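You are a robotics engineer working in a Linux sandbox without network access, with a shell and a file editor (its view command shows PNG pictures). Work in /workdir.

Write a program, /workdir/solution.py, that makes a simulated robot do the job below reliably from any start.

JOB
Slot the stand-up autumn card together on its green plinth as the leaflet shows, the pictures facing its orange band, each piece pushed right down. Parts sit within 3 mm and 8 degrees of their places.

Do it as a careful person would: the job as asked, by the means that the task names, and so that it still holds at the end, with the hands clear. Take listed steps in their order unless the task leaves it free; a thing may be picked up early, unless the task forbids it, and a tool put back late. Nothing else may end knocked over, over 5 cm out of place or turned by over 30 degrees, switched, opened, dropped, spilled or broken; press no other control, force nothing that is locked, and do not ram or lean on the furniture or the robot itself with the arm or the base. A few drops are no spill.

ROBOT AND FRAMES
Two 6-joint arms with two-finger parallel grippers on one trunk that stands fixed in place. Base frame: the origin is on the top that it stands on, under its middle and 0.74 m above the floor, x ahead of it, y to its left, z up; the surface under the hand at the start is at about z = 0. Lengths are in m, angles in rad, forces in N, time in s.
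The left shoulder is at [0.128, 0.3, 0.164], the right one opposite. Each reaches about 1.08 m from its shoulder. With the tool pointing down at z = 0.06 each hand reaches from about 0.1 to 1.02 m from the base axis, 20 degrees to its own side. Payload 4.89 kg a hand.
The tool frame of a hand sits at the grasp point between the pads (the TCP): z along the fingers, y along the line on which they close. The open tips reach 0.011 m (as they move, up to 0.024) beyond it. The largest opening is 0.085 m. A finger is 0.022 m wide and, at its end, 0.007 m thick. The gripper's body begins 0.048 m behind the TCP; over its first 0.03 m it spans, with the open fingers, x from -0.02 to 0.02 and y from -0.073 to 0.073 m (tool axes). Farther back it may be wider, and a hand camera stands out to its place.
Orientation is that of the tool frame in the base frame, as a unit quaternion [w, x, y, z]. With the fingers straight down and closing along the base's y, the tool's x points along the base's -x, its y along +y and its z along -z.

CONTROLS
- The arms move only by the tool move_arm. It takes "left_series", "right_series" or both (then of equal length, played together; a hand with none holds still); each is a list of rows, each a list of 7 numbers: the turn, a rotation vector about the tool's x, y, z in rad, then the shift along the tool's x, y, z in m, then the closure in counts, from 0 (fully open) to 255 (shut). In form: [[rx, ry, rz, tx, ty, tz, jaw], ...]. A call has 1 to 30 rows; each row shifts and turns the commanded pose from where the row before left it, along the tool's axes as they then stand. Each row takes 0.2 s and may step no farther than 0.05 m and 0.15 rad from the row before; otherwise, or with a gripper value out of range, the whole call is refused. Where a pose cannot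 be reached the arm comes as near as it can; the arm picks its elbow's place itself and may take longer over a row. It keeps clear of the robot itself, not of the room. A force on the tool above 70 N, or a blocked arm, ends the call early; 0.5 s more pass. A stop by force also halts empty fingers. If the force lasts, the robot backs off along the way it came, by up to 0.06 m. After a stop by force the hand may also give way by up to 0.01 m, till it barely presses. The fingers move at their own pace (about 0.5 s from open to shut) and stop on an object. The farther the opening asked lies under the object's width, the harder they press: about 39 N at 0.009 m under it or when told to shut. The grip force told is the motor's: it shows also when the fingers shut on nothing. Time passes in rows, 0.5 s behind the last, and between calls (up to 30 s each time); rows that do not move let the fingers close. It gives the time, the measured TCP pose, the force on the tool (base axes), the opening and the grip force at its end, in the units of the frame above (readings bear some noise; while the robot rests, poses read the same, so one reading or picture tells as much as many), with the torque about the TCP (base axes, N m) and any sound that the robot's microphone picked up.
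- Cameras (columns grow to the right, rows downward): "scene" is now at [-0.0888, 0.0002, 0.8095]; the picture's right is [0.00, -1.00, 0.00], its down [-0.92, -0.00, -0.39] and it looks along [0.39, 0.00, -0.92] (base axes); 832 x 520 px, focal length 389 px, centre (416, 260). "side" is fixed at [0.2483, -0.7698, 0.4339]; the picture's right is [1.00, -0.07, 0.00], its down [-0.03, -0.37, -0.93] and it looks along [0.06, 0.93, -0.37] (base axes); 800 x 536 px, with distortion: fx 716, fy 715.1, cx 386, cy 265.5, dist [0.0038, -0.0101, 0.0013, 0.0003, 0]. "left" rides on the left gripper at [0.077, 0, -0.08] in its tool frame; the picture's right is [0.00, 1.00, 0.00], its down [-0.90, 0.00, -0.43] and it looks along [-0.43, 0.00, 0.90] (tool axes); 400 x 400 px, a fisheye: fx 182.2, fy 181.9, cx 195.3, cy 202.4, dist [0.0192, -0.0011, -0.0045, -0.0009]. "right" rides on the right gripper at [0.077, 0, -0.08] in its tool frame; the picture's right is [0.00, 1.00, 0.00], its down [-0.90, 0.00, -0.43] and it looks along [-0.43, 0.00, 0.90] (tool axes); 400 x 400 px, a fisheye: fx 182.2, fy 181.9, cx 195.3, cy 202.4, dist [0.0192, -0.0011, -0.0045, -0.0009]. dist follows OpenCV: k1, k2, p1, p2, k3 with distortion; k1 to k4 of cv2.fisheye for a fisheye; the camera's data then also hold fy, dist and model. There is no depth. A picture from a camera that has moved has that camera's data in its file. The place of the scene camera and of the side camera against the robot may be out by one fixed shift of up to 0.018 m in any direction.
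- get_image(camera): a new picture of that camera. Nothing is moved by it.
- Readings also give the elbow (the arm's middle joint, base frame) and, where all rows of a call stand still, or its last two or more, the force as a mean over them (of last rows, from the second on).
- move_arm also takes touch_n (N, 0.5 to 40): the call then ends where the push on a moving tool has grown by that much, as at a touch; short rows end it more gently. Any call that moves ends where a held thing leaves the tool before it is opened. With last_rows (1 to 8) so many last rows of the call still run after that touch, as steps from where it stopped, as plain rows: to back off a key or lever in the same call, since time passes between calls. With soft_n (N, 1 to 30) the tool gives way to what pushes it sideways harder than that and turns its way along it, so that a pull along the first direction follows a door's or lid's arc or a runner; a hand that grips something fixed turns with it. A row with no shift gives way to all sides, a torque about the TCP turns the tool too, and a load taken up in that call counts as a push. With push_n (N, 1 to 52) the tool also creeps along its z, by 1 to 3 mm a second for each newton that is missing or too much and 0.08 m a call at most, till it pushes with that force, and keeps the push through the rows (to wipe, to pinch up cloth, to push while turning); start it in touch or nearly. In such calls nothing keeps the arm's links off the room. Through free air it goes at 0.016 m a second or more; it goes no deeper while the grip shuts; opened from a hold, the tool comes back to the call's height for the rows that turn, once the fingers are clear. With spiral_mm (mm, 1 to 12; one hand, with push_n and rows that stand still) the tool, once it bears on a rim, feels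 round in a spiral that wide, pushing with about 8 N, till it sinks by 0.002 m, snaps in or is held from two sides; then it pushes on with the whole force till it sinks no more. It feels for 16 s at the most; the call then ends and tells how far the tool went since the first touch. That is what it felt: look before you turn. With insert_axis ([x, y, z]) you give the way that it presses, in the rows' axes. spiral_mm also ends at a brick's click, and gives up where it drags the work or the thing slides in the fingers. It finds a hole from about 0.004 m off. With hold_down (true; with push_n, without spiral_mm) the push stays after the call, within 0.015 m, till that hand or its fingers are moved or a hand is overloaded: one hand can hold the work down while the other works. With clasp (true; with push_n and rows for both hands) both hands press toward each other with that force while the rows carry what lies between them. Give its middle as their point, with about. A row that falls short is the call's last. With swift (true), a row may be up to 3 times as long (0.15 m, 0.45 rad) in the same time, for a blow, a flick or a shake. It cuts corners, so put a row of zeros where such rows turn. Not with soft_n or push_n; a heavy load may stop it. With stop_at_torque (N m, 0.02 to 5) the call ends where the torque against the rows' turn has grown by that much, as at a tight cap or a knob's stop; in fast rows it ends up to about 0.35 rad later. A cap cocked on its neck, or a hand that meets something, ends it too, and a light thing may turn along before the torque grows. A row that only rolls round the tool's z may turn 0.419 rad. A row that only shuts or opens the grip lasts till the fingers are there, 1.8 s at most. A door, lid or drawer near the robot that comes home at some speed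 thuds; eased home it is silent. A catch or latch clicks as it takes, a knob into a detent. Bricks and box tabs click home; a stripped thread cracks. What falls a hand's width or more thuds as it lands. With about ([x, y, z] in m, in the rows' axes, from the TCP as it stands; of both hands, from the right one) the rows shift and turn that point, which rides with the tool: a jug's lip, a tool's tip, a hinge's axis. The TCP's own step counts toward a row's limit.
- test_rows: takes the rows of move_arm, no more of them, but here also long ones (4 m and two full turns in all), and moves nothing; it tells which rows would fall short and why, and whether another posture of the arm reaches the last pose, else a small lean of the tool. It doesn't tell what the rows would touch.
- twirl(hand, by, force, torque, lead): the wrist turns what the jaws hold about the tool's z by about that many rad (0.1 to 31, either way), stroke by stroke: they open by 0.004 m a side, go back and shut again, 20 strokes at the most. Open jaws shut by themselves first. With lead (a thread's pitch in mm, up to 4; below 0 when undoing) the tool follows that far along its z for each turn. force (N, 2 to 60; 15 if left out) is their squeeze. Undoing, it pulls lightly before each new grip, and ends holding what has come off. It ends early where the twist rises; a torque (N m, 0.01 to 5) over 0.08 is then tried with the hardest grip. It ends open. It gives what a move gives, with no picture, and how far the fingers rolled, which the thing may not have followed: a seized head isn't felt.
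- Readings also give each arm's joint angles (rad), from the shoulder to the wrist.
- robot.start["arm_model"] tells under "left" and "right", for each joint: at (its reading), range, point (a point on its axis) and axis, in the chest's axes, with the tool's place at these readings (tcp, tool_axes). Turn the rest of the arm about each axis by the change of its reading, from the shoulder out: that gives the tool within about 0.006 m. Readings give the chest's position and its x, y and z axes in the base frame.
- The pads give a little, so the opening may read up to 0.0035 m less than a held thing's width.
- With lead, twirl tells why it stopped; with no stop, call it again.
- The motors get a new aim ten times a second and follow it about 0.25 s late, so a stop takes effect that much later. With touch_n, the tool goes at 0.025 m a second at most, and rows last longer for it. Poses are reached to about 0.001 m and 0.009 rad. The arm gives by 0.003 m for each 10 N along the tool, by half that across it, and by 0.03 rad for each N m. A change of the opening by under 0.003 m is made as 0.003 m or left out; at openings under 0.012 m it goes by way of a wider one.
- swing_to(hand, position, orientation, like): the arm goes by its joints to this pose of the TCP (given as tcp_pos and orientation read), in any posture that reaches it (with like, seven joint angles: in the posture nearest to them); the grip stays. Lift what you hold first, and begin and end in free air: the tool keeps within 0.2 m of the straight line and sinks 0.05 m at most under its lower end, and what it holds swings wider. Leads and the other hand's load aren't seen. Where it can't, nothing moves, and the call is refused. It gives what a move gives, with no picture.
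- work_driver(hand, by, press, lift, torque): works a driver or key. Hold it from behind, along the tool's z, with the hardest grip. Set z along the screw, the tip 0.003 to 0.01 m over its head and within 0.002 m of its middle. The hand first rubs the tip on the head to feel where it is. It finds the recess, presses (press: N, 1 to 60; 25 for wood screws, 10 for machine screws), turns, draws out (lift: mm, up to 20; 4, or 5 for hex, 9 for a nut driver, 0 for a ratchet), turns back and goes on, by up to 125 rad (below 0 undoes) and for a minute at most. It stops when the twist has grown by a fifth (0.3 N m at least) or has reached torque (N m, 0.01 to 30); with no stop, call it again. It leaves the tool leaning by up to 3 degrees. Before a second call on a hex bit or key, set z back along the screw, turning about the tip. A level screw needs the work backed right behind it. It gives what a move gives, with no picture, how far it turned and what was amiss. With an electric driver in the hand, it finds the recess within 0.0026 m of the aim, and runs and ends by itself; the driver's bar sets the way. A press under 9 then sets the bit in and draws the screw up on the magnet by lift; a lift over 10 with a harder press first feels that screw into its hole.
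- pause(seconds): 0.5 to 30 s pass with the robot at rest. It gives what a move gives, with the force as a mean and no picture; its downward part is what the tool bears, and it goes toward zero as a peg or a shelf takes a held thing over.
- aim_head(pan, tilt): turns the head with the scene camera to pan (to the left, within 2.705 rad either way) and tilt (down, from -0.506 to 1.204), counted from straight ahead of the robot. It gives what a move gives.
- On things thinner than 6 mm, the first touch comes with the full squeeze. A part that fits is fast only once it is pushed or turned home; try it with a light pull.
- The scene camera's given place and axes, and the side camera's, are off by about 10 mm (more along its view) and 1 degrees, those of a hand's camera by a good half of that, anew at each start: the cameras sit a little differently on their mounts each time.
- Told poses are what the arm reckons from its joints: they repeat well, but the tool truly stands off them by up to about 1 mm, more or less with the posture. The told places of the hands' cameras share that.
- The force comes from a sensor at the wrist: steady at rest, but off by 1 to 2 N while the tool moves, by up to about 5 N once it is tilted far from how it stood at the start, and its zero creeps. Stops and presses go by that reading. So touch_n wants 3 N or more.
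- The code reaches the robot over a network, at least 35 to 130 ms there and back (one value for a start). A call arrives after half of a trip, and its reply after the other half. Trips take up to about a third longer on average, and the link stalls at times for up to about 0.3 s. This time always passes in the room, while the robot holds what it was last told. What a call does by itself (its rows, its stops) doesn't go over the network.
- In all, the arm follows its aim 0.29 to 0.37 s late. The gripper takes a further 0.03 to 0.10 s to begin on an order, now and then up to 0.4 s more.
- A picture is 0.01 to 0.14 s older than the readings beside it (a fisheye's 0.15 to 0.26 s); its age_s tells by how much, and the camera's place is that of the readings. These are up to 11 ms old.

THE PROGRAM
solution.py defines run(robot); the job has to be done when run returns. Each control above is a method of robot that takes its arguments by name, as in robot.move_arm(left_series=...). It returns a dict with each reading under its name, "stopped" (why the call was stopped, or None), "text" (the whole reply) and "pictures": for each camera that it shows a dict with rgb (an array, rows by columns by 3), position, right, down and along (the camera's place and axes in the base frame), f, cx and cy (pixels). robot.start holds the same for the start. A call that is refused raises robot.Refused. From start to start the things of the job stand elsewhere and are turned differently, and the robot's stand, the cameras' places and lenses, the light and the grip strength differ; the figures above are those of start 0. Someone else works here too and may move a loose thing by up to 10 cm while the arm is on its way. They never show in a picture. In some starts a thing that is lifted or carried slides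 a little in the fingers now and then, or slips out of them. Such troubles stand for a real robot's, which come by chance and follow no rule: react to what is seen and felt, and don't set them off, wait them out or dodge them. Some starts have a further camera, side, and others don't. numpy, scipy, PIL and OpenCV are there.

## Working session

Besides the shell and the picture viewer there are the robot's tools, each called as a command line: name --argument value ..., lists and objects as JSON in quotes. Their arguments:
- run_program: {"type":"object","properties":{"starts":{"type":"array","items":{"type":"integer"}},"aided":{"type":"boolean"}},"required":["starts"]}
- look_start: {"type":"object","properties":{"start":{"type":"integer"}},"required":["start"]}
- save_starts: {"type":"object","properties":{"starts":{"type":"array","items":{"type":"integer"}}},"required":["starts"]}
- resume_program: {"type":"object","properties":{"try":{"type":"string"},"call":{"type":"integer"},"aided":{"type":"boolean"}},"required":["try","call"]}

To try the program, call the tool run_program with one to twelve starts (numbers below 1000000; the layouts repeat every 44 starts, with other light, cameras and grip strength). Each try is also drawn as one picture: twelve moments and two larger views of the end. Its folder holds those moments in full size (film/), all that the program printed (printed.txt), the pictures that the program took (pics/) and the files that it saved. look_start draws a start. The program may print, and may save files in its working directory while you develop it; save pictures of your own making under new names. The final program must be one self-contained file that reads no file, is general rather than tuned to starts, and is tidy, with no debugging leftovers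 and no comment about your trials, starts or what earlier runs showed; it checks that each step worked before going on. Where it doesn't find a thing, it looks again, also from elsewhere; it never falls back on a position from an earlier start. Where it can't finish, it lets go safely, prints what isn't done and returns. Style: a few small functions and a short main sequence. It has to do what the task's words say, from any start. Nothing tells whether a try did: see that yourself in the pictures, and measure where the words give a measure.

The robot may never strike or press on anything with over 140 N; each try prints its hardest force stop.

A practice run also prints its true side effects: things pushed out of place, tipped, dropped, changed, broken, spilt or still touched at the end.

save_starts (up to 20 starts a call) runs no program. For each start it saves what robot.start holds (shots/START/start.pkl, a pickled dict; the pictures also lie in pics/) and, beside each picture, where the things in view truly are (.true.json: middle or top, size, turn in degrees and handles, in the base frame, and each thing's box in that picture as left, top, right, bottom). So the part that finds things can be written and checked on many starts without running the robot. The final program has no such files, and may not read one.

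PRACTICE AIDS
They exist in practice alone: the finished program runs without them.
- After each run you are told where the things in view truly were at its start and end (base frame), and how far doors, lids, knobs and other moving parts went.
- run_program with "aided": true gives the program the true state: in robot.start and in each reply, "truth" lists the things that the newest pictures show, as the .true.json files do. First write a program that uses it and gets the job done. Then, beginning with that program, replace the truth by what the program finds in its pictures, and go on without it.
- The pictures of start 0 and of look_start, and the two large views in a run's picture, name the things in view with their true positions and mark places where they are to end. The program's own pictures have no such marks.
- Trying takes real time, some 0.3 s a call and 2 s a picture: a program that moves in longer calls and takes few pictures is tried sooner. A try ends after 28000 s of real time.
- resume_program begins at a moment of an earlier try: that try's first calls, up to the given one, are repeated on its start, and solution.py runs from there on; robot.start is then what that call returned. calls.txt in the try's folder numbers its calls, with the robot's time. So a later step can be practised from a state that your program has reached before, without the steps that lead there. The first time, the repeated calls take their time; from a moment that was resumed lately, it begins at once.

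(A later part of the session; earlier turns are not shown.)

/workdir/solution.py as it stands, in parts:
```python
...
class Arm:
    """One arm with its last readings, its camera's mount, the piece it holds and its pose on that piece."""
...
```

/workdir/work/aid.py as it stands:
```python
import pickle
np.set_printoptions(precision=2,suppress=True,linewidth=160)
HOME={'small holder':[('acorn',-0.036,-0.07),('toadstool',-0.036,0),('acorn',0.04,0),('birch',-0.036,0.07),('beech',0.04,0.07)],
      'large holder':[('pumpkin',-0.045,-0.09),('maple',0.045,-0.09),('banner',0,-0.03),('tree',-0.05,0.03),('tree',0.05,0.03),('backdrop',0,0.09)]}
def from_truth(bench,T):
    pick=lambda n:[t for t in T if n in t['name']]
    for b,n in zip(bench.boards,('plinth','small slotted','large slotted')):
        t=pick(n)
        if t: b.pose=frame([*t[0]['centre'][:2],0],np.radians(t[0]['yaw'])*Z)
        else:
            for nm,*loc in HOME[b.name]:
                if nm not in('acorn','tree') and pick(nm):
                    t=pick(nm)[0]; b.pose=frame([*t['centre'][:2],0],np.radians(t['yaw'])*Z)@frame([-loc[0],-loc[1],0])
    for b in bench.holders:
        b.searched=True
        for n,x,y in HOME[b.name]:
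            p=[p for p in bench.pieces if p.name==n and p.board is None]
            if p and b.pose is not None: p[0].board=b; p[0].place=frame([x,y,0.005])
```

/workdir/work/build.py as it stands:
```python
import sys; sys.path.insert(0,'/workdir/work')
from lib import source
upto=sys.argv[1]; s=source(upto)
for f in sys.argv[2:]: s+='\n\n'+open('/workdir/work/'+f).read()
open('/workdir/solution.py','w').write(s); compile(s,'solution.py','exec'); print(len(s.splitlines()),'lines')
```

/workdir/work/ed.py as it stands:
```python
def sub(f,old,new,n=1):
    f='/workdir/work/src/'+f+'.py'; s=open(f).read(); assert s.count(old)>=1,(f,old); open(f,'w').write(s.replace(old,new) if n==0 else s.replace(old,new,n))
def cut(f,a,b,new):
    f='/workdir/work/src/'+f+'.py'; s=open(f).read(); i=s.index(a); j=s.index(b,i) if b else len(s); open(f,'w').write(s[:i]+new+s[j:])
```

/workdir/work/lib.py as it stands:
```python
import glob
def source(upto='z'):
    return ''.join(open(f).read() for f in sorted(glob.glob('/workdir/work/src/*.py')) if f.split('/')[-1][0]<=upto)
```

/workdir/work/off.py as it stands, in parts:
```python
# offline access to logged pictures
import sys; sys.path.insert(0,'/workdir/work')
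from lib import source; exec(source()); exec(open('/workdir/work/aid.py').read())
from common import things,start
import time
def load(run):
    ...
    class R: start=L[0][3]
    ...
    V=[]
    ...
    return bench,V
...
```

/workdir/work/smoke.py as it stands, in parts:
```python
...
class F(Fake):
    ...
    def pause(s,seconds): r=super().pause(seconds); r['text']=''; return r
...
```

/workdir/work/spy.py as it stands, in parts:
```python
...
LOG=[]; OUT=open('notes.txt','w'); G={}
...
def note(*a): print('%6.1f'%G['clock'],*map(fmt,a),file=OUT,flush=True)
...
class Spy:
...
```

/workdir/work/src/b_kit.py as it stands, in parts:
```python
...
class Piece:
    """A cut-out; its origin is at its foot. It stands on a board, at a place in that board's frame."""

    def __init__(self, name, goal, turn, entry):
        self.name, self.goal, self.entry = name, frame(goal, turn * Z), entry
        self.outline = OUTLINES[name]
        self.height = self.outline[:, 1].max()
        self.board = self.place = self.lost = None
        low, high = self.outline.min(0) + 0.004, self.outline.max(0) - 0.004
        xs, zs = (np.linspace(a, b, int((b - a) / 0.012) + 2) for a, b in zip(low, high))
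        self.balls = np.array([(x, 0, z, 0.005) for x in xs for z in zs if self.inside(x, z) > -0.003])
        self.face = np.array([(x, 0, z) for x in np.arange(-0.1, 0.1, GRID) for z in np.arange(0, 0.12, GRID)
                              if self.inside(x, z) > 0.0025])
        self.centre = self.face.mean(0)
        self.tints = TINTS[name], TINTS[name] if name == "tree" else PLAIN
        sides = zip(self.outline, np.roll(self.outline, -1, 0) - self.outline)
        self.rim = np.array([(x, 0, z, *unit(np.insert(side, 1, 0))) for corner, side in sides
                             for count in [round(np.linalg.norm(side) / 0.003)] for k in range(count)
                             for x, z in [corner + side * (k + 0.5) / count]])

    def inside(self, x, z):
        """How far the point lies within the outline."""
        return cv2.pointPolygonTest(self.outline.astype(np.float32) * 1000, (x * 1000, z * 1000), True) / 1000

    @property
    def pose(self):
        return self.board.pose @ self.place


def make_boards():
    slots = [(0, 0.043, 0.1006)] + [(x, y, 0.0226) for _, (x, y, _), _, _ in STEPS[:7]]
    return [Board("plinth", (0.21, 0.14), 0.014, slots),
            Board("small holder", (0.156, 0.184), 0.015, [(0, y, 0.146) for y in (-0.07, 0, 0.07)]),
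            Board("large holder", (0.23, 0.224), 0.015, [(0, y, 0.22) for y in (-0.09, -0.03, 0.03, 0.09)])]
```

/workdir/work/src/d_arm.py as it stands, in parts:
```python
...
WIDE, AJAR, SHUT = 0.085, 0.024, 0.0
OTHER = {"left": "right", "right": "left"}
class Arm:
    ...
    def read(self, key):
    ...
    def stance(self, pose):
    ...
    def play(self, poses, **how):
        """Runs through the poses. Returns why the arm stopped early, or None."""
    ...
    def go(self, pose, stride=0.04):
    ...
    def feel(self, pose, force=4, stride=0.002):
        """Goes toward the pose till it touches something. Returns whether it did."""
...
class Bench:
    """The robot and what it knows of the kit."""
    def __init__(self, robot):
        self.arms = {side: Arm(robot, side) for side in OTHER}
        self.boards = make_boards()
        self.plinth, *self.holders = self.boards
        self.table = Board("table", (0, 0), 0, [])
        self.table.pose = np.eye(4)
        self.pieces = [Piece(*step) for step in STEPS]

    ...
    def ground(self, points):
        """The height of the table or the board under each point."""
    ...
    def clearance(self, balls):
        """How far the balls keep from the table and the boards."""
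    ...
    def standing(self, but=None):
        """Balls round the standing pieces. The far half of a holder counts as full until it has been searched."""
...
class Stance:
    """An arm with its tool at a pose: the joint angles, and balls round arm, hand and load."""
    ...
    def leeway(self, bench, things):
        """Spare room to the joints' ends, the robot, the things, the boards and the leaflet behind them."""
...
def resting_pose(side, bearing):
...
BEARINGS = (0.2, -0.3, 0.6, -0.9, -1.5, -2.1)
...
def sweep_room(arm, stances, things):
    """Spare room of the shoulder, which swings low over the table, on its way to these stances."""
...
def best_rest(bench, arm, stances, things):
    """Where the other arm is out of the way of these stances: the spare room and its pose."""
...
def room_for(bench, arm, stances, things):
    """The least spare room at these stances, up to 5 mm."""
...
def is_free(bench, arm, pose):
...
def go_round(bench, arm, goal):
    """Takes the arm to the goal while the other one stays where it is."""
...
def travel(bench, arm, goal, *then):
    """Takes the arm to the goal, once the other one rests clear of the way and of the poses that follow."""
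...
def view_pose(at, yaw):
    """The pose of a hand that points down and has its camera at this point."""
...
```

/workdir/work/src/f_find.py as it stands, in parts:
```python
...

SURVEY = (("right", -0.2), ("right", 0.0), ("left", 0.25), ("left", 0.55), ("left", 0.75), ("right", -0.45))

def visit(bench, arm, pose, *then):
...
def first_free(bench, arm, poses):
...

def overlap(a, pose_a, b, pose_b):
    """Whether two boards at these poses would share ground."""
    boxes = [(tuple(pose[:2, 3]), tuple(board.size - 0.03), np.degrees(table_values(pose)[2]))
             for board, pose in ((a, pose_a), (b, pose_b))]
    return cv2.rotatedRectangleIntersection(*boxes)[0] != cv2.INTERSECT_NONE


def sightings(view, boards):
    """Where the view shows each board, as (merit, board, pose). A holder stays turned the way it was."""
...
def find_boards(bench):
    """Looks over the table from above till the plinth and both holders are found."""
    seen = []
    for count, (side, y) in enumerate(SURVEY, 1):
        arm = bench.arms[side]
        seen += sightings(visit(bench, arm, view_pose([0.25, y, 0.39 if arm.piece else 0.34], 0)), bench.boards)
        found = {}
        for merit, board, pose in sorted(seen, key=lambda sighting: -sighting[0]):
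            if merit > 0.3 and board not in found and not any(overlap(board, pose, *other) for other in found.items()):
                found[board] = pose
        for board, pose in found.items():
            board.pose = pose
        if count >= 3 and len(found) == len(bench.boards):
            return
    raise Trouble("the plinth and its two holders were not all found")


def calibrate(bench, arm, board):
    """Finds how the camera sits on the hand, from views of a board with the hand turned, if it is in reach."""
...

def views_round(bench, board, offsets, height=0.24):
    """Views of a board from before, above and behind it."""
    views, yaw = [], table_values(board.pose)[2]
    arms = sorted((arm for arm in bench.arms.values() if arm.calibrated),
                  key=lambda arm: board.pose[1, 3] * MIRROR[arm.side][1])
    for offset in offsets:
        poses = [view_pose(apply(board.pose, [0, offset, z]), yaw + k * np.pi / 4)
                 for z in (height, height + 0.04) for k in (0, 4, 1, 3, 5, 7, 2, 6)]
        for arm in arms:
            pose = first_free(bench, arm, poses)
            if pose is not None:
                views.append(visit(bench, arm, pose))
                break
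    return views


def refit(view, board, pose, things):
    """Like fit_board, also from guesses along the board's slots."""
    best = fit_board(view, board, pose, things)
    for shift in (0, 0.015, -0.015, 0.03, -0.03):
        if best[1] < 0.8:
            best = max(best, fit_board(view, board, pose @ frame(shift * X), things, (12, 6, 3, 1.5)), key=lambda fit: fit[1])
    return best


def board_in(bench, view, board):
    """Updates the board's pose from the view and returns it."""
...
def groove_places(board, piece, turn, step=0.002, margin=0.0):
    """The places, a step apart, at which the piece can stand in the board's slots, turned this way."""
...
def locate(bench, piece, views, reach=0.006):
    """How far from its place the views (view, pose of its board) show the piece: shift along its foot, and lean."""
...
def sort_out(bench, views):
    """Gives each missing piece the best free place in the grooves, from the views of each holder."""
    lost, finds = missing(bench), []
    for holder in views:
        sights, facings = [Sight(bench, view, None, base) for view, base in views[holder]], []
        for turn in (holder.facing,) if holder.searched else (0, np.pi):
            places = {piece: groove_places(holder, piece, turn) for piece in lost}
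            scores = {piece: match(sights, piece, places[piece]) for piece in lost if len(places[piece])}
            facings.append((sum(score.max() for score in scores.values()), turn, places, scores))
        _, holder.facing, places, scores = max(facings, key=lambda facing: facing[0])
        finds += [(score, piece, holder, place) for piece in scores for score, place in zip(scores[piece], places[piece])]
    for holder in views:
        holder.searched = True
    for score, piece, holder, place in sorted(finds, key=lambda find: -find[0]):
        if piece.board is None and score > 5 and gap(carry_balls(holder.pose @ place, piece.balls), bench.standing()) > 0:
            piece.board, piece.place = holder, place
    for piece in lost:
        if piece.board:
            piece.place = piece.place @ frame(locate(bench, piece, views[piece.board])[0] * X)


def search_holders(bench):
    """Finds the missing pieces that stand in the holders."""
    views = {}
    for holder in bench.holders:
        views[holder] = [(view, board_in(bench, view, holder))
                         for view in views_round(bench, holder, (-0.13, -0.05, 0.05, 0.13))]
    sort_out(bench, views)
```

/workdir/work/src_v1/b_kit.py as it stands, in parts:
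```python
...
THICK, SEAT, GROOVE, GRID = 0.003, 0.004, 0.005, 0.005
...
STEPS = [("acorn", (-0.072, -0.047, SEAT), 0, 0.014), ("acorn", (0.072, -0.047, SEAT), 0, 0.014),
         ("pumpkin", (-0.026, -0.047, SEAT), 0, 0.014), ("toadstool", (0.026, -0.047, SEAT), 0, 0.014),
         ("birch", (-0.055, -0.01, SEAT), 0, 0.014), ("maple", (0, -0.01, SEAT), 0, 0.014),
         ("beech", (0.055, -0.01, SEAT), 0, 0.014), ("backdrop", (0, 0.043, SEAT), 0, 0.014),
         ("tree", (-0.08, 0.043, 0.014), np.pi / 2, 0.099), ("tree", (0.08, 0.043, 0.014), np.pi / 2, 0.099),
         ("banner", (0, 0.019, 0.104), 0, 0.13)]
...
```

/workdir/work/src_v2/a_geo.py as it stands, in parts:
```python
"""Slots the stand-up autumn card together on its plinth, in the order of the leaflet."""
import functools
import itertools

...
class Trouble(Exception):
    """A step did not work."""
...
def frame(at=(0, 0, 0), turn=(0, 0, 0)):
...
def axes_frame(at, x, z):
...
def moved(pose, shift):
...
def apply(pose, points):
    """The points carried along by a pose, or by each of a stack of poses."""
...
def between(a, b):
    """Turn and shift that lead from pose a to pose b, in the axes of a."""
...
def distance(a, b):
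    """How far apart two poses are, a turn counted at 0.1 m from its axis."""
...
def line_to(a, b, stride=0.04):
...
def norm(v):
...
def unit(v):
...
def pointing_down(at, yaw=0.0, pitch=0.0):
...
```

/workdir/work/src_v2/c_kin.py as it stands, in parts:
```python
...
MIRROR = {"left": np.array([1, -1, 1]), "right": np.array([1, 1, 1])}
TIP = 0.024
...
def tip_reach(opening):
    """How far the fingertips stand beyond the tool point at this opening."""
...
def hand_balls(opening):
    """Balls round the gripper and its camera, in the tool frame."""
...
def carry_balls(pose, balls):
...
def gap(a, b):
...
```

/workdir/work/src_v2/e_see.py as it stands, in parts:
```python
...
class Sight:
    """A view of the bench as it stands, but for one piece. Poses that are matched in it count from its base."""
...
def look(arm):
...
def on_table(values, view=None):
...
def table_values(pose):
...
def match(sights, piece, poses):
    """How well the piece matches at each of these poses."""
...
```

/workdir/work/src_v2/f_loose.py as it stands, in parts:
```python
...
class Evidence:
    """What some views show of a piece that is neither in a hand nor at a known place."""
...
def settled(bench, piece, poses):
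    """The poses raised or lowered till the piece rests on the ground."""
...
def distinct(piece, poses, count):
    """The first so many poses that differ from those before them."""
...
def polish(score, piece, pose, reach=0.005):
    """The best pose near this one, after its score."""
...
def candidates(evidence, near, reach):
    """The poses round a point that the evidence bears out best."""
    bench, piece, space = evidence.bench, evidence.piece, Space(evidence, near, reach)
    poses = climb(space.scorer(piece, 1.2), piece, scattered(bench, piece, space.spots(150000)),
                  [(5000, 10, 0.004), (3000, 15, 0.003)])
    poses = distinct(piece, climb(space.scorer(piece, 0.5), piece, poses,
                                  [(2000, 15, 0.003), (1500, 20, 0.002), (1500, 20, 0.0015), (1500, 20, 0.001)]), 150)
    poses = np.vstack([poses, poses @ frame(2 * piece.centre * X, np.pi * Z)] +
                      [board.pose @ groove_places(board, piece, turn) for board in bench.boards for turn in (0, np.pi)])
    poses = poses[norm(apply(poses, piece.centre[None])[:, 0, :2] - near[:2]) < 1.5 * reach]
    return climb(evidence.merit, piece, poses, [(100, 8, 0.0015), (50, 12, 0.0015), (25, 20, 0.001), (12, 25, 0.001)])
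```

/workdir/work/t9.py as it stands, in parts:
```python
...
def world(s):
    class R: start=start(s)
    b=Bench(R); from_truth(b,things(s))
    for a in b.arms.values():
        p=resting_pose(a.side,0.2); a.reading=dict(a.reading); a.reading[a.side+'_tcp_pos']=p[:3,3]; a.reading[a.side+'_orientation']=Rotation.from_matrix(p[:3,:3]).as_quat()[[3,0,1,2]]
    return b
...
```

```bash
cd /workdir/work; cat > src/g_plan.py <<'E'


# ---------------------------------------------------------------- planning

LEANS = (0, 0.15, -0.15, 0.3, -0.3, 0.45, -0.45, 0.6, -0.6)
ROOMY, TIGHT = 0.005, -0.005
SPARE, SQUEEZE = 0.012, 0.006


def depth_of(piece):
    """How far below its top the fingertips take a piece."""
    return min(0.022, 0.47 * piece.height)


def top_grip(piece, flip, lean=0):
    return pointing_down((piece.height - depth_of(piece)) * Z, flip, lean) @ frame(-TIP * Z)


def grip_room(bench, arm, grip, ends, things):
    """Spare room of the arm as it lifts the piece from each of these poses."""
    stances = [Stance(arm.side, moved(end @ grip, up * Z)) for end in ends for up in (0, 0.07, 0.14)]
    return room_for(bench, arm, stances, things)


def overreach(arm, poses):
    """How far the arm has to reach across the robot's middle."""
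    return max(0, *(pose[1, 3] * MIRROR[arm.side][1] for pose in poses))


def best_grip(bench, piece, ends):
    """The easiest way to hold the piece by its top at all these poses: spare room, arm, and tool pose on the piece."""
    things, best = bench.standing(but=piece), (-np.inf, None, None)
    ways = itertools.product(LEANS, [arm for arm in bench.arms.values() if arm.calibrated], (0, np.pi))
    for lean, arm, flip in sorted(ways, key=lambda way: abs(way[0]) + 2 * overreach(way[1], ends)):
        room = grip_room(bench, arm, top_grip(piece, flip, lean), ends, things)
        if room > best[0] + 0.0005:
            best = (room, arm, top_grip(piece, flip, lean))
        if room >= ROOMY:
            break
    return best


def pair_up(bench):
    """Lets like pieces swap their goals where that leaves the hands more room."""
    for a, b in itertools.combinations([piece for piece in bench.pieces if piece.board in bench.holders], 2):
        if a.name == b.name:
            straight, crossed = (min(best_grip(bench, piece, [piece.pose, bench.plinth.pose @ other.goal])[0]
                                     for piece, other in zip((a, b), order)) for order in ((a, b), (b, a)))
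            if crossed > straight + 0.001:
                a.board, a.place, b.board, b.place = b.board, b.place, a.board, a.place


def tightest_step(bench, shift):
    """The least room that the hands would have for the remaining pieces with the plinth shifted."""
    trial, rooms = copy.copy(bench), [ROOMY]
    trial.boards, trial.pieces = copy.deepcopy((bench.boards, bench.pieces))
    trial.plinth.pose = moved(trial.plinth.pose, shift)
    pair_up(trial)
    for piece in trial.pieces:
        if not piece.fitted:
            start = [piece.pose] if piece.board in trial.holders else []
            rooms.append(best_grip(trial, piece, start + [trial.plinth.pose @ piece.goal])[0])
            piece.board, piece.place = trial.plinth, piece.goal
    return min(rooms)


def free_groove(bench, arm, piece, hold):
    """A holder and a free place in it where the arm can stand the piece so that it can be fitted from there."""
    things, goal = bench.standing(but=piece), bench.plinth.pose @ piece.goal
    places = [(holder, place) for holder in bench.holders for turn in (0, np.pi)
              for place in groove_places(holder, piece, turn, 0.015, 0.01)]
    for holder, place in sorted(places, key=lambda spot: distance(spot[0].pose @ spot[1] @ hold, arm.pose)):
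        pose = holder.pose @ place
        if (gap(carry_balls(pose, piece.balls), things) > 0.008 and grip_room(bench, arm, hold, [pose], things) > 0.002
                and best_grip(bench, piece, [pose, goal])[0] > 0):
            return holder, place
    return None


def pinches(piece):
    """Ways to take a lying piece by two parallel edges, as (width, tool pose on the piece)."""
    spots = {"backdrop": [], "banner": [((x, 0, 0.015), Z, 0.03) for x in (-0.055, 0.055)],
             "tree": [((-0.0055, 0, z), X, 0.061) for z in (0.05, 0.02)]}.get(piece.name, [((0, 0, 0.006), X, 0.028)])
    for (at, across, width), side, flip in itertools.product(spots, (Y, -Y), (1, -1)):
        yield width, axes_frame(at, np.cross(flip * across, side), side) @ frame((THICK / 2 - tip_reach(width)) * Z)


def best_pinch(bench, piece, pose):
    """The roomiest way to pinch the piece at this pose: spare room, arm, width, and tool pose on the piece."""
    things, best = bench.standing(but=piece), (-np.inf, None, None, None)
    for width, grip in pinches(piece):
        tool = pose @ grip
        hand = carry_balls(tool @ frame(-0.002 * Z), hand_balls(width + SPARE))
        room = min(gap(hand, things), bench.clearance(hand), 0.01)
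        if tool[2, 2] < -0.7 and room > best[0] - 0.002:
            for arm in bench.arms.values():
                stances = [Stance(arm.side, tool @ frame(-back * Z), width + SPARE) for back in (0.03, 0.08, 0.13)]
                spare = min(room, room_for(bench, arm, stances, things)) - 0.005 * overreach(arm, [tool])
                best = max(best, (spare, arm, width, grip), key=lambda pinch: pinch[0])
    return best


def best_meeting(bench, giver, taker):
    """Where in the air the pinched piece is best passed on: its pose there and the taker's grip."""
    piece, inward, meetings = giver.piece, MIRROR[giver.side][1] * Y, []
    for slope, yaw, flip in itertools.product((0.8, 0.6, 1), (0, 0.4, -0.4), (0, np.pi)):
        up, away = np.cos(slope) * Z + np.sin(slope) * inward, np.cos(slope) * inward - np.sin(slope) * Z
        pose = frame((0.32, 0, 0.24), yaw * Z) @ axes_frame(0 * X, np.cross(away, up) * np.sign(giver.hold[1, 2]), up)
        grip = top_grip(piece, flip)
        stances = [Stance(arm.side, pose @ hold @ frame(-back * Z), WIDE)
                   for arm, hold in ((giver, giver.hold), (taker, grip)) for back in (0, 0.08)]
        meetings.append((min(0.02, *(stance.leeway(bench, bench.standing()) for stance in stances)), pose, grip))
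    return max(meetings, key=lambda meeting: meeting[0])[1:]


def best_press(bench, points, things):
    """The roomiest way to run the shut fingertips over these points: spare room, arm, and tool pose at the first."""
    presses = []
    for arm, yaw in itertools.product(bench.arms.values(), np.arange(8) * np.pi / 4):
        poses = [pointing_down(point + TIP * Z, yaw) for point in points]
        stances = [Stance(arm.side, moved(pose, 0.025 * Z), SHUT) for pose in poses]
        room = min(gap(carry_balls(pose, hand_balls(SHUT)), things) for pose in poses)
        presses.append((min(room, room_for(bench, arm, stances, things)) - 0.005 * overreach(arm, poses), arm, poses[0]))
    return max(presses, key=lambda press: press[0])


def laid_flat(piece, pose, way):
    """The pose of a piece once it lies flat; one that stands on an edge falls the given way."""
    normal, centre = pose[:3, 1], apply(pose, piece.centre)
    tip = Rotation.align_vectors([Z], [normal * np.sign(normal @ (Z - 0.2 * way))])[0].as_rotvec()
    return frame(centre, tip) @ frame(-centre) @ pose


def best_drag(bench, piece):
    """How to drag a loose piece to where it can be pinched: the arm, its pose on the piece, and the shift."""
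    things, centre, drags = bench.standing(but=piece), apply(piece.pose, piece.centre), []
    start = gap(carry_balls(piece.pose, piece.balls), things)
    for length, bearing in itertools.product((0.03, 0.055, 0.08), np.arange(16) * np.pi / 8):
        way = np.array([np.cos(bearing), np.sin(bearing), 0])
        shifts = np.outer(np.linspace(0, length, 5), way)
        path = settled(bench, piece, np.array([moved(laid_flat(piece, piece.pose, way), shift) for shift in shifts]))
        free = min(gap(carry_balls(moved(piece.pose, shift), piece.balls), things) for shift in shifts) - min(start, 0)
        if free > -0.003 and path[:, 2, 3].max() < path[0, 2, 3] + 0.003:
            room, arm, pose = best_press(bench, centre + shifts[::2], things)
            merit = 3 * min(room, 0) + max(best_pinch(bench, piece, path[-1])[0], -0.03) - 0.02 * length
            drags.append((merit + 0.1 * min(gap(carry_balls(path[-1], piece.balls), things), 0.06), arm, pose, shifts[-1]))
    if not drags:
        raise Trouble(f"the {piece.name} lies hemmed in")
    return max(drags, key=lambda drag: drag[0])[1:]
E
cat > src/h_fit.py <<'E'


# ---------------------------------------------------------------- handling the pieces

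def holds(arm):
    return arm.read("gripper_force") > 3 and 0.001 < arm.read("grip_width") - arm.opening < 0.009


def check_hold(arm):
    if not holds(arm):
        raise Trouble(f"the {arm.piece.name} is not in the {arm.side} hand")


def flattened(grip):
    """The tool's pose on a piece once the fingers have pressed it flat between them."""
    z = unit(grip[:3, 2] * [1, 0, 1])
    return axes_frame(grip[:3, 3] * [1, 0, 1], np.cross(np.sign(grip[1, 1]) * Y, z), z)


def rise(arm, by):
    arm.go(moved(arm.pose, by * Z), 0.02)


def take(bench, arm, piece, grip):
    """Takes a standing piece by its top and lifts it."""
    arm.opening = AJAR
    poses = [moved(piece.pose @ frame(y * Y) @ grip, z * Z) for z in (0.07, 0.1, 0.14) for y in (-0.05, 0.05, 0)]
    view = visit(bench, arm, next((pose for pose in poses if is_free(bench, arm, pose)), poses[-1]))
    board_in(bench, view, piece.board)
    score = match([Sight(bench, view, piece)], piece, piece.pose[None])[0]
    note("  shows", piece.name, score)
    if score < 3:
        piece.leave()
        raise Trouble(f"the {piece.name} is not where it was")
    travel(bench, arm, piece.pose @ frame((depth_of(piece) + 0.012) * Z) @ grip, piece.pose @ grip)
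    if arm.feel(piece.pose @ grip, stride=0.004):
        piece.leave()
        raise Trouble(f"the fingers met something on their way to the {piece.name}")
    arm.grip(SHUT)
    arm.piece, arm.hold = piece, flattened(np.linalg.inv(piece.pose) @ arm.pose)
    piece.leave()
    check_hold(arm)
    rise(arm, 0.04)
    check_hold(arm)


def hover(bench, arm, board, place, entry):
    """Brings the held piece over its place, and looks where the board now is."""
    for _ in range(3):
        before = board.pose
        goal = before @ place @ arm.hold
        view = visit(bench, arm, moved(goal, (entry + 0.03 - place[2, 3]) * Z), goal)
        check_hold(arm)
        if distance(before, board_in(bench, view, board)) < 0.008:
            break
    return view


def set_over(arm, goal, height):
    for _ in range(2):
        arm.go(moved(goal @ arm.hold, height * Z), 0.01)


def lower(arm, goal, height=-0.006, force=6):
    """Lowers the held piece toward this height over the goal till it touches. Returns the height reached."""
    arm.feel(moved(goal @ arm.hold, height * Z), force)
    check_hold(arm)
    note("  lower", arm.piece.name, (arm.pose[2, 3] - (goal @ arm.hold)[2, 3]) * 1e3)
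    return arm.pose[2, 3] - (goal @ arm.hold)[2, 3]


def rub(arm, goal, height, axis=1):
    """Rubs the held piece to and fro on what stopped it at this height, so that it finds its slot."""
    pressed = moved(goal @ arm.hold, (height - 0.0025) * Z)
    arm.play([moved(pressed, goal[:3, axis] * 0.002 * np.sin(turn)) for turn in np.linspace(0, 2 * np.pi, 17)])


def sag(arm, spot, height):
    """How far the held piece has slid down in the fingers, felt by setting its foot on a spot of known height."""
    set_over(arm, spot, height + 0.012)
    slid = lower(arm, spot, height - 0.006, 4) - height
    rise(arm, 0.02)
    return slid


def slot_in(bench, arm, board, place):
    """Pushes the held piece right down into a slot or groove. Returns whether it went in."""
    lead = board.top - place[2, 3]
    for shift in (0, 0, 0.002, -0.002):
        hover(bench, arm, board, place, board.top)
        goal = board.pose @ place @ frame(shift * X)
        set_over(arm, goal, lead + 0.012)
        first = last = lower(arm, goal)
        if first > 0.0015:
            rub(arm, goal, first)
            last = lower(arm, goal, force=10)
        if abs(last) < 0.0015 or first - last > lead - 0.0015:
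            return True
        rise(arm, lead + 0.012)
        arm.hold = moved(arm.hold, sag(arm, goal @ frame(0.006 * Y), lead) * Z)
    return False


def work_down(arm, goal, height, enough):
    """Lowers the held piece toward a height over the goal, rubbing where it sticks. Returns whether it got far enough."""
    reached = lower(arm, goal, height, 8)
    for axis in (0, 1, 0, 1):
        if reached > enough:
            rub(arm, goal, reached, axis)
            reached = lower(arm, goal, height, 12)
    return reached <= enough


def cross_lap(bench, arm, piece):
    """Slides the held piece down into the slots of those that it crosses. Returns whether it went home."""
    plinth, backdrop = bench.plinth, next(piece for piece in bench.pieces if piece.name == "backdrop")
    lead, meet = piece.entry - piece.goal[2, 3], piece.entry
    if piece.name == "tree":
        meet = 0.064
        hover(bench, arm, plinth, piece.goal, piece.entry)
        if abs(sag(arm, plinth.pose @ moved(piece.goal, 0.01 * Y - piece.goal[0, 3] / 8 * X), lead)) > 0.002:
            return False
    view = hover(bench, arm, plinth, piece.goal, piece.entry)
    lean = locate(bench, backdrop, [(view, plinth.pose)], 0)[1]
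    note("  lean", np.degrees(lean))
    goal, aim = plinth.pose @ piece.goal, plinth.pose @ moved(piece.goal, -lean * (meet - 0.009) * Y)
    caught = meet - piece.goal[2, 3] - 0.008
    set_over(arm, aim, lead + 0.012)
    if work_down(arm, aim, caught, caught + 0.002):
        arm.feel(moved(goal @ arm.hold, (caught - 0.002) * Z), 10, 0.001)
        if work_down(arm, goal, -0.006, 0.009):
            return True
    arm.go(moved(goal @ arm.hold, (lead + 0.02) * Z), 0.004)
    return False


def release(arm, board, place):
    piece = arm.piece
    arm.piece, piece.board, piece.place = None, board, place
    arm.grip(AJAR)
    rise(arm, depth_of(piece) + 0.015)


def stow(bench, arm):
    """Stands the held piece in a free groove and looks where it is, so that it can be taken anew."""
    piece, spot = arm.piece, free_groove(bench, arm, arm.piece, arm.hold)
    if spot is None or not slot_in(bench, arm, *spot):
        raise Trouble(f"the {piece.name} could not be stood in a groove")
    release(arm, *spot)
    views = [(view, board_in(bench, view, piece.board)) for view in views_round(bench, piece.pose, SLANTS)]
    piece.place = piece.place @ frame(locate(bench, piece, views, 0.012)[0] * X)


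def pinch(bench, arm, piece, width, grip):
    """Takes a lying piece by its edges and lifts it."""
    arm.opening, tool = width + SPARE, piece.pose @ grip
    travel(bench, arm, tool @ frame(-0.04 * Z), tool)
    arm.feel(tool @ frame(0.006 * Z), 4, 0.003)
    note("  pinch depth", between(tool, arm.pose)[1] * 1e3)
    arm.go(arm.pose @ frame((tip_reach(arm.opening) - tip_reach(width) - 0.0005) * Z))
    arm.grip(width - SQUEEZE)
    note("  pinch", width * 1e3, arm.read("grip_width") * 1e3, arm.read("gripper_force"), arm.read("contact_force"))
    arm.piece, arm.hold = piece, grip
    piece.leave()
    check_hold(arm)
    arm.go(arm.pose @ frame(-0.05 * Z), 0.01)
    check_hold(arm)


def hand_over(bench, giver):
    """Passes a pinched piece to the other hand, which takes it by its top."""
    piece, taker = giver.piece, bench.arms[OTHER[giver.side]]
    pose, grip = best_meeting(bench, giver, taker)
    taker.opening, before = 0.036, pose @ grip @ frame(-0.07 * Z)
    travel(bench, giver, pose @ giver.hold)
    go_round(bench, taker, before)
    look(giver)
    check_hold(giver)
    if not taker.feel(pose @ grip, stride=0.004):
        taker.grip(SHUT)
    note("  passed", taker.read("grip_width") * 1e3, taker.read("contact_force"), giver.read("contact_force"))
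    if not holds(taker):
        taker.grip(0.036)
        taker.go(before)
        raise Trouble(f"the {taker.side} hand missed the {piece.name}")
    giver.piece, taker.piece, taker.hold = None, piece, grip
    giver.grip(giver.opening + SQUEEZE + SPARE)
    look(giver)
    giver.go(giver.pose @ frame(-0.07 * Z), 0.02)
    go_round(bench, giver, resting_pose(giver.side, BEARINGS[0]))
    stow(bench, taker)


def drag(bench, arm, pose, shift, force):
    """Comes down with shut fingers on what is under this pose, and slides it along."""
    arm.opening = SHUT
    travel(bench, arm, moved(pose, 0.05 * Z), pose, moved(pose, shift))
    if arm.feel(moved(pose, -0.02 * Z), stride=0.003):
        arm.play(line_to(arm.pose, moved(arm.pose, shift), 0.002), push_n=force)
    rise(arm, 0.06)
    arm.grip(AJAR)


def slide_plinth(bench):
    """Slides the plinth away from the robot if the hands have no room to work at it. Returns whether it did."""
    plinth, least = bench.plinth, tightest_step(bench, 0 * X)
    if least > TIGHT:
        return False
    spot, best = apply(plinth.pose, np.array([0, 0.012, plinth.top])), (least + 0.002, None)
    for length, y in itertools.product((0.04, 0.08, 0.12), (0, 0.5, -0.5)):
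        shift = length * unit(X + y * Y)
        free = not any(overlap(plinth, moved(plinth.pose, shift), holder, holder.pose, 0.01) for holder in bench.holders)
        if free and spot[0] + shift[0] < 0.39 and best[0] < ROOMY - 0.001:
            room, arm, pose = best_press(bench, [spot, spot + shift], bench.standing())
            best = max(best, (min(room, tightest_step(bench, shift)), arm, pose, shift), key=lambda slide: slide[0])
    note("SLIDE", least * 1e3, best[0] * 1e3, best[-1])
    if best[1] is not None:
        drag(bench, *best[1:], 12)
        plinth.pose = moved(plinth.pose, best[-1])
    return best[1] is not None


def set_right(bench, piece):
    """Brings a piece that no grip can carry to its place into a better position, and looks for it anew if need be."""
    room, arm, grip = best_grip(bench, piece, [piece.pose])
    if room > TIGHT and free_groove(bench, arm, piece, grip):
        take(bench, arm, piece, grip)
        stow(bench, arm)
        return
    room, arm, width, grip = best_pinch(bench, piece, piece.pose)
    note("PINCH", piece.name, room * 1e3, arm and arm.side)
    if room > -0.001:
        pinch(bench, arm, piece, width, grip)
    elif piece.board is bench.table:
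        arm, pose, shift = best_drag(bench, piece)
        note("DRAG", piece.name, arm.side, shift * 1e3)
        drag(bench, arm, pose, shift, 6)
        piece.place = moved(piece.place, shift)
        piece.leave()
        find_fallen(bench, piece)
    else:
        raise Trouble(f"no hand can bring the {piece.name} to its place")


def advance(bench, piece):
    """Takes the next step that brings the piece toward its place on the plinth."""
    arm = next((arm for arm in bench.arms.values() if arm.piece), None)
    if arm is None:
        pair_up(bench)
        room, arm, grip = best_grip(bench, piece, [piece.pose, bench.plinth.pose @ piece.goal])
        note("PLAN", piece.name, arm.side, room * 1e3, np.arcsin(grip[0, 2]))
        if room > TIGHT:
            take(bench, arm, piece, grip)
        else:
            set_right(bench, piece)
    elif arm.opening != SHUT:
        hand_over(bench, arm)
    elif arm.piece is piece and (slot_in(bench, arm, bench.plinth, piece.goal) if piece.goal[2, 3] == SEAT
                                 else cross_lap(bench, arm, piece)):
        release(arm, bench.plinth, piece.goal)
    else:
        stow(bench, arm)
E
cat > src/i_run.py <<'E'


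# ---------------------------------------------------------------- the job

def lift_clear(bench):
    """Notes a piece that has left its hand, and lifts the hands clear of the kit."""
    for arm in bench.arms.values():
        arm.reading = arm.robot.pause(seconds=0.5)
        if arm.piece and not holds(arm):
            arm.piece.lost, arm.piece = arm.pose @ np.linalg.inv(arm.hold), None
        if not arm.piece:
            arm.grip(max(arm.opening, AJAR))
        for height in (0.3, 0.24, 0.18):
            pose = moved(arm.pose, (height - arm.pose[2, 3]) * Z)
            if height > arm.pose[2, 3] and arm.stance(pose).leeway(bench, NOTHING) > 0:
                arm.go(pose)


def take_stock(bench):
    """Finds the boards and every piece, and checks those that are on the plinth."""
    lift_clear(bench)
    find_boards(bench)
    for arm in bench.arms.values():
        calibrate(bench, arm, bench.plinth)
    if any(piece.lost is None for piece in bench.missing):
        search_holders(bench)
    for arm, holder in itertools.product(bench.arms.values(), bench.holders):
        calibrate(bench, arm, holder)
    check_card(bench)
    for piece in bench.missing:
        find_fallen(bench, piece)


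def assemble(bench):
    """Fits the remaining pieces in the leaflet's order."""
    if slide_plinth(bench):
        take_stock(bench)
    for piece in bench.pieces:
        for _ in range(12):
            if not piece.fitted:
                advance(bench, piece)
        if not piece.fitted:
            raise Trouble(f"the {piece.name} did not go into its place")


def unfold(bench):
    """Draws both hands back from the leaflet and brings them to rest."""
    for arm in bench.arms.values():
        rise(arm, 0.38 - arm.pose[2, 3])
        arm.go(moved(arm.pose, min(0, 0.45 - arm.pose[0, 3]) * X))
    for arm in bench.arms.values():
        go_round(bench, arm, resting_pose(arm.side, BEARINGS[0]))


def withdraw(bench):
    """Sets down what a hand still holds, and brings both hands to rest."""
    for arm in bench.arms.values():
        if arm.piece:
            arm.feel(moved(arm.pose, -arm.pose[2, 3] * Z), stride=0.004)
            arm.piece = None
            arm.grip(arm.opening + AJAR)
    lift_clear(bench)
    for arm in sorted(bench.arms.values(), key=lambda arm: -overreach(arm, [arm.pose])):
        if arm.pose[2, 3] < 0.35:
            travel(bench, arm, resting_pose(arm.side, BEARINGS[0]))


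def attempt(robot, step, bench):
    """Runs a step. Returns whether it worked."""
    try:
        step(bench)
    except (Trouble, robot.Refused) as trouble:
        print(trouble)
        note("TROUBLE", G["n"], trouble)
        return False
    return True


def run(robot):
    bench = Bench(robot)
    attempt(robot, unfold, bench)
    for _ in range(16):
        if attempt(robot, take_stock, bench):
            if all(piece.fitted for piece in bench.pieces):
                break
            attempt(robot, assemble, bench)
    attempt(robot, withdraw, bench)
    left = [piece.name for piece in bench.pieces if not piece.fitted]
    print(f"Not fitted: {', '.join(left)}." if left else "The card stands on its plinth.")
E
cat > e3.py <<'E'
from ed import *
sub('a_geo','import functools\n','import copy\nimport functools\n')
sub('b_kit','''        return self.board.pose @ self.place
''','''        return self.board.pose @ self.place

    @property
    def fitted(self):
        return self.place is self.goal

    def leave(self):
        """Notes that the piece is no longer at its place."""
        self.lost, self.board, self.place = self.pose, None, None
''')
sub('d_arm','''        self.plinth, *self.holders = self.boards
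''','')
sub('d_arm','''    @property
    def far_side(self):''','''    @property
    def plinth(self):
        return self.boards[0]

    @property
    def holders(self):
        return self.boards[1:]

    @property
    def missing(self):
        held = [arm.piece for arm in self.arms.values()]
        return [piece for piece in self.pieces if piece.board is None and piece not in held]

    @property
    def far_side(self):''')
sub('f_find','missing(bench)','bench.missing')
sub('f_find','''def overlap(a, pose_a, b, pose_b):
    """Whether two boards at these poses would share ground."""
    boxes = [(tuple(pose[:2, 3]), tuple(board.size - 0.03), np''','''def overlap(a, pose_a, b, pose_b, margin=-0.03):
    """Whether two boards at these poses, each larger by the margin, would share ground."""
    boxes = [(tuple(pose[:2, 3]), tuple(board.size + margin), np''')
cut('f_find','def views_round(','def refit(','''def views_round(bench, centre, slants, heights=(0.24, 0.28)):
    """Views of a point on the table from before, above and behind it, each from the lowest height that is free."""
    views, (x, y, yaw) = [], table_values(centre)
    arms = sorted((arm for arm in bench.arms.values() if arm.calibrated), key=lambda arm: y * MIRROR[arm.side][1])
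    for slant in slants:
        poses = [view_pose(apply(on_table((x, y, yaw)), np.array([0, slant * z, z])), yaw + k * np.pi / 4)
                 for z in heights for k in (0, 4, 1, 3, 5, 7, 2, 6)]
        for arm in arms:
            pose = first_free(bench, arm, poses)
            if pose is not None:
                views.append(visit(bench, arm, pose))
                break
    if not views:
        raise Trouble("no hand can look at that spot")
    return views


''')
sub('f_find','''        views[holder] = [(view, board_in(bench, view, holder))
                         for view in views_round(bench, holder, (-0.13, -0.05, 0.05, 0.13))]
    sort_out(bench, views)''','''        views[holder] = [(view, board_in(bench, view, holder)) for view in views_round(bench, holder.pose, SLANTS)]
    sort_out(bench, views)
    for piece in bench.missing:
        piece.lost = bench.plinth.pose


def check_card(bench):
    """Counts a piece as lost unless it is seen standing right down at its place."""
    pieces = [piece for piece in bench.pieces if piece.fitted]
    if pieces:
        views = views_round(bench, bench.plinth.pose, (-0.6, -0.3, 0.1, 0.45), (0.26, 0.3))
        views = [(view, board_in(bench, view, bench.plinth)) for view in views]
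        for piece in pieces:
            sights = [Sight(bench, view, piece, base) for view, base in views]
            scores = [match(sights, piece, np.array([piece.goal @ frame((0, y, up), lean * X) for y in (-0.001, 0, 0.001)
                                                     for lean in np.linspace(-0.07, 0.07, 9)])).max() for up in (0, 0.005, 0.01)]
            note("  check", piece.name, np.array(scores))
''')
sub('f_find','''SURVEY = (''','''SLANTS = (-0.54, -0.21, 0.21, 0.54)
SURVEY = (''')
sub('f_find','''        arm = bench.arms[side]
        seen += sightings(visit(bench, arm, view_pose([0.25, y, 0.39 if arm.piece else 0.34], 0)), bench.boards)
''','''        arm = bench.arms[side]
        pose = first_free(bench, arm, [view_pose([x, y, z], 0) for x in (0.25, 0.32) for z in (0.34, 0.39)])
        if pose is not None:
            seen += sightings(visit(bench, arm, pose), bench.boards)
''')
open('src/f_loose.py','a').write('''

def sharp_look(bench, piece, near):
    """Looks round a point for the piece, then closely at the likeliest spot. Returns merit, pose and the views."""
    views = [view for yaw, slants in ((0, (-0.55, 0, 0.55)), (np.pi / 2, (-0.55, 0.55)))
             for view in views_round(bench, frame(near, yaw * Z), slants)]
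    pose = candidates(Evidence(bench, piece, views), near, 0.15)[0]
    near, top = apply(pose, piece.centre), apply(pose, piece.rim[:, :3])[:, 2].max()
    views += [view for yaw in (0, np.pi / 2) for view in views_round(
        bench, frame(near, yaw * Z), (-0.5, 0.5), [z for z in (0.15, 0.19, 0.24, 0.28) if z > min(top, 0.13) + 0.115])]
    evidence = Evidence(bench, piece, views)
    finds = [polish(evidence.merit, piece, pose, 0.007) for pose in distinct(piece, candidates(evidence, near, 0.03), 3)]
    return *max(finds, key=lambda find: find[0]), views


def note_place(bench, piece, pose, views):
    """Notes where the piece is: at its goal, in a slot or groove, or loose on the table."""
    places = [(board, place) for board in bench.boards for turn in (0, np.pi) for place in groove_places(board, piece, turn)]
    for board, place in [(bench.plinth, piece.goal)] + sorted(places, key=lambda spot: distance(spot[0].pose @ spot[1], pose)):
        turn, shift = between(board.pose @ place, pose)
        if norm(shift) < 0.005 and norm(turn) < 0.15:
            piece.board, piece.place = board, place
            break
    else:
        piece.board, piece.place = bench.table, settled(bench, piece, pose[None])[0]
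        if pose[2, 2] > 0.995:
            piece.place = settled(bench, piece, on_table(table_values(pose))[None])[0]
    if not piece.fitted and piece.place[2, 2] == 1:
        piece.place = piece.place @ frame(locate(bench, piece, [(view, piece.board.pose) for view in views])[0] * X)


def find_fallen(bench, piece):
    """Searches for a piece round where it was last, and then farther off."""
    last = apply(piece.lost, piece.centre)
    for near in last + 0.17 * np.array([0 * X, X, Y, -Y, -X]):
        merit, pose, views = sharp_look(bench, piece, np.clip(near, [0.12, -0.7, 0], [0.42, 0.9, 0]))
        note("FOUND", piece.name, merit, len(piece.rim), pose[:3, 3] * 1e3, np.degrees(np.arccos(pose[2, 1:3])))
        if merit > 10 + 0.14 * len(piece.rim):
            note_place(bench, piece, pose, views)
            note("  place", piece.board.name, piece.place[:3, 3] * 1e3)
            return
    raise Trouble(f"the {piece.name} was not found")
''')
sub('f_loose','''    poses = np.vstack([poses, poses @ frame(2 * piece.centre * X, np.pi * Z)] +''','''    poses = np.vstack([poses, poses @ frame(2 * piece.centre * X, np.pi * Z), [bench.plinth.pose @ piece.goal]] +''')
E
python e3.py; python - <<'E'
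import sys; sys.path.insert(0,'/workdir/work')
from lib import source; exec(source())
for s in STEPS: p=Piece(*s); print(p.name,len(p.rim),len(p.face),round(10+0.14*len(p.rim)))
E
```

```text
acorn 45 27 16
acorn 45 27 16
pumpkin 55 47 18
toadstool 59 31 18
birch 93 69 23
maple 89 70 22
beech 80 54 21
backdrop 233 616 43
tree 156 217 32
tree 156 217 32
banner 164 181 33
```

```bash
cd /workdir/work; python - <<'E'
from ed import *
sub('f_loose','piece.place[2, 2] == 1:','piece.place[2, 2] > 0.9999:')
E
cat > run2.py <<'E'
_init=Bench.__init__
def init(self,robot): _init(self,robot); G['bench']=self
Bench.__init__=init
_run=run
def run(robot):
    robot=Spy(robot); LOG.clear()
    try: _run(robot); robot.get_image(camera='scene')
    except Exception: note(traceback.format_exc())
    note('END',G['n'],sum(p.fitted for p in G['bench'].pieces))
    pickle.dump(LOG,open('log.pkl','wb'))
E
cat > x3.py <<'E'
import random
DROP_P=0.5
_follow=Arm.follow
def follow(arm,*legs):
    rng=G.setdefault('rng',random.Random(int(abs(arm.robot.start['left_tcp_pos'][0])*1e5)+DROP_SEED))
    if len(legs)==3 and arm.piece and arm.opening==SHUT and not hasattr(arm.piece,'tried') :
        arm.piece.tried=True
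        if rng.random()<(DROP_P if arm.piece.name!='backdrop' else 0.15):
            poses=[p for leg in legs for p in leg]; k=rng.randrange(max(1,len(poses)-2))
            if k>26: _follow(arm,poses[:k-3]); poses=poses[k-3:]; k=3
            rows=arm.rows(poses[:k+3])
            for r in rows[k:]: r[6]=183
            arm.reading=arm.robot.move_arm(**{arm.side+'_series':rows}); arm.opening=AJAR
            raise Trouble('test drop of the '+arm.piece.name)
    _follow(arm,*legs)
Arm.follow=follow
DROP_SEED=0
E
cat > smoke.py <<'E'
# runs solution.py on the kinematic stand-in, with the seeing replaced by the truth
import sys,os; sys.path.insert(0,'/workdir/work')
from fake import *
os.makedirs(f'/tmp/sm{os.getpid()}'); os.chdir(f'/tmp/sm{os.getpid()}'); G_={}; exec(open('/workdir/solution.py').read(),G_); exec(open('/workdir/work/aid.py').read(),G_)
globals().update({k:v for k,v in G_.items() if k[0]!='_'})
import random
class F(Fake):
    def move_arm(s,**kw):
        b=G_['G']['bench']; r=super().move_arm(**kw); r['text']=''
        for h in('left','right'):
            if h+'_series' in kw:
                a=b.arms[h]; jaw=kw[h+'_series'][-1][6]; w=0.085*(1-jaw/255); shut=jaw==255 or min(abs(w-x) for x in(0.022,0.055))<0.0005 or (abs(w-0.024)<0.0005 and (a.piece or getattr(s,'last',None)==0.042))
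                if not a.piece and abs(w-getattr(s,'w',0))>0.001: s.last=round(getattr(s,'w',0),3); s.w=w
                r[h+'_grip_width']=w+0.003*bool(shut); r[h+'_gripper_force']=30*bool(shut)
                if a.piece and 'touch_n' in kw:
                    a.reading=r; z=(a.pose@np.linalg.inv(a.hold))[2,3]; floor=G_['FLOOR']
                    if z<floor: r[h+'_tcp_pos'][2]+=floor-z; r['stopped']='as was asked'
                if not a.piece and jaw==255 and 'touch_n' in kw: r['stopped']='as was asked'; r[h+'_tcp_pos'][2]+=0.02
        return r
    def pause(s,seconds): r=super().pause(seconds); r['text']=''; return r
    def get_image(s,camera): return {**super().get_image(camera),'text':''}
def lower_(arm,goal,height=-0.006,force=6):
    G_['FLOOR']=goal[2,3]+(height+0.006 if force==4 else 0); return lower(arm,goal,height,force)
def sharp(b,p,near):
    views_round(b,frame(near),(-.5,.5))
    if getattr(p,'dragged',0): P=laid_flat(p,p.lost,X); return 99,settled(b,p,P[None])[0],[]
    while True:
        P=settled(b,p,(frame(near+RANDOM.normal(0,0.04,3),RANDOM.uniform(0,7)*Z)@frame(turn=RANDOM.choice([0,np.pi/2,-np.pi/2] if p.name!='backdrop' else [0])*X)@frame(-p.centre))[None])[0]
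        if gap(carry_balls(P,p.balls),b.standing())>-0.002: return 99,P,[]
def best_drag_(b,p): p.dragged=1; return best_drag(b,p)
for n in map(int,sys.argv[1:]):
    def fb(b):
        if b.plinth.pose is None: G_['from_truth'](b,things(n))
        else: find_boards(b)
    G_.update(FLOOR=0,lower=lower_,find_boards=fb,sightings=lambda v,B:[(1,b,b.pose) for b in B],board_in=lambda b,v,bd:bd.pose,fit_mount=lambda v,b,p,*a:(p,np.eye(4),[1]),match=lambda s,p,pl:np.ones(len(pl))*99,locate=lambda *a:np.zeros(2),sharp_look=sharp,best_drag=best_drag_)
    G_['G'].pop('rng',0); G_['note']('START',n); f=F(n); G_['run'](f); print('start',n,f.calls,'calls',round(f.r['clock']),'s',flush=True)
G_['OUT'].flush()
os.system('grep -v "  lower\|  shows\|  lean\|PLAN\|boards\|  check\|  calib\|  p[ial]\|FOUND\|test drop" notes.txt | cut -c1-200 > /tmp/smoke%s.txt'%sys.argv[1])
E
python build.py z spy.py run2.py; export OMP_NUM_THREADS=1; time python smoke.py 0 1; cat /tmp/smoke0.txt
```

```text
1710 lines/workdir/work/smoke.py:38: SyntaxWarning: invalid escape sequence '\|'
  os.system('grep -v "  lower\|  shows\|  lean\|PLAN\|boards\|  check\|  calib\|  p[ial]\|FOUND\|test drop" notes.txt | cut -c1-200 > /tmp/smoke%s.txt'%sys.argv[1])
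Traceback (most recent call last):
  File "/workdir/work/smoke.py", line 36, in <module>
    G_['G'].pop('rng',0); G_['note']('START',n); f=F(n); G_['run'](f); print('start',n,f.calls,'calls',round(f.r['clock']),'s',flush=True)
                          ~~~~~~~~~~^^^^^^^^^^^
  File "<string>", line 1645, in note
KeyError: 'clock'

real	0m0.893s
user	0m0.614s
sys	0m0.110s
cat: /tmp/smoke0.txt: No such file or directory
```

```bash
cd /workdir/work; sed -i "s/G_\['G'\].pop('rng',0);/G_['G'].pop('rng',0); G_['G']['clock']=0;/; s/os.system('grep/os.system(r'grep/" smoke.py; export OMP_NUM_THREADS=1; time python smoke.py 0 1; cat /tmp/smoke0.txt
```

```text
The card stands on its plinth.
start 0 189 calls 394 s
no hand can bring the banner to its place
The card stands on its plinth.
start 1 230 calls 513 s
   0.0 START 0
 393.8 END 278 11
   0.0 START 1
  45.5 SLIDE -20.13 -14.41 [0. 0. 0.]
 346.5 PINCH banner -inf None
 346.5 TROUBLE 240 no hand can bring the banner to its place
 379.8 SLIDE -14.41 -3.76 [0.1 0.  0. ]
 512.8 END 359 11
real	0m20.979s
user	0m20.602s
sys	0m0.366s
```

```bash
cd /workdir/work; sed -i 's/p=resting_pose(a.side,0.2);/a.calibrated=True; p=resting_pose(a.side,0.2);/' t9.py; cat > t28.py <<'E'
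from t9 import *
for s in (1,26):
  b=world(s); pl=b.plinth; spot=apply(pl.pose,np.array([0,0.012,pl.top])); print(spot,tightest_step(b,0*X))
  for length,y in itertools.product((0.04,0.08,0.12),(0,0.5,-0.5)):
    shift=length*unit(X+y*Y)
    print(length,y,[overlap(pl,moved(pl.pose,shift),h,h.pose,0.01) for h in b.holders],round(best_press(b,[spot,spot+shift],b.standing())[0]*1e3,1),round(tightest_step(b,shift)*1e3,1))
E
OMP_NUM_THREADS=1 python t28.py
```

```text
[0.22 0.35 0.01] -0.02013158188850419
0.04 0 [False, False] -10.0 -14.4
0.04 0.5 [False, True] -10.1 -1.8
0.04 -0.5 [False, False] -10.0 -26.1
0.08 0 [False, False] -14.8 2.3
0.08 0.5 [False, True] -21.6 5.0
0.08 -0.5 [False, False] -14.8 -10.2
0.12 0 [False, False] -14.8 5.0
0.12 0.5 [False, True] -15.1 5.0
0.12 -0.5 [True, False] -14.8 5.0
[ 0.2  -0.05  0.01] -0.008758823172845591
0.04 0 [False, False] 5.0 -0.1
0.04 0.5 [False, True] 5.0 -4.4
0.04 -0.5 [False, False] 5.0 4.5
0.08 0 [False, False] 5.0 5.0
0.08 0.5 [False, True] 5.0 5.0
0.08 -0.5 [True, False] 5.0 5.0
0.12 0 [False, False] 5.0 5.0
0.12 0.5 [False, True] 5.0 5.0
0.12 -0.5 [True, False] 5.0 5.0
```

```bash
cd /workdir/work; cat > t28.py <<'E'
from t9 import *
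b=world(1); a=b.arms['left']; th=b.standing()
for x in (0.22,0.26,0.3,0.34,0.38):
    o=[]
    for yaw in np.arange(8)*np.pi/4:
        s=Stance('left',pointing_down(np.array([x,0.35,0.014+0.024+0.025]),yaw),SHUT)
        o.append('%.0f/%.0f/%.0f'%(s.leeway(b,th)*1e3,sweep_room(a,[s],th)*1e3,best_rest(b,a,[s],th)[0]*1e3))
    print(x,*o, np.round(s.q,2))
E
OMP_NUM_THREADS=1 python t28.py
```

```text
0.22 -81/128/5 -87/128/5 -34/128/5 -35/128/5 -27/128/5 -27/128/5 -34/128/5 -36/128/5 [-0.46 -1.08  2.8   1.72  1.57 -1.25]
0.26 -34/133/5 -32/133/5 -5/133/5 -5/133/5 -5/133/5 -5/133/5 -5/133/5 -5/133/5 [-0.35 -0.75  2.77  2.02  1.57 -1.13]
0.3 10/137/5 18/137/5 22/137/5 22/137/5 22/137/5 22/137/5 22/137/5 22/137/5 [-0.28 -0.51  2.71  2.2   1.57 -1.07]
0.34 23/140/5 23/140/5 23/140/5 23/140/5 23/140/5 23/140/5 23/140/5 23/140/5 [-0.24 -0.33  2.63  2.3   1.57 -1.02]
0.38 23/141/5 23/141/5 23/141/5 16/141/5 -5/141/5 16/141/5 23/141/5 23/141/5 [-0.21 -0.19  2.54  2.35  1.57 -0.99]
```

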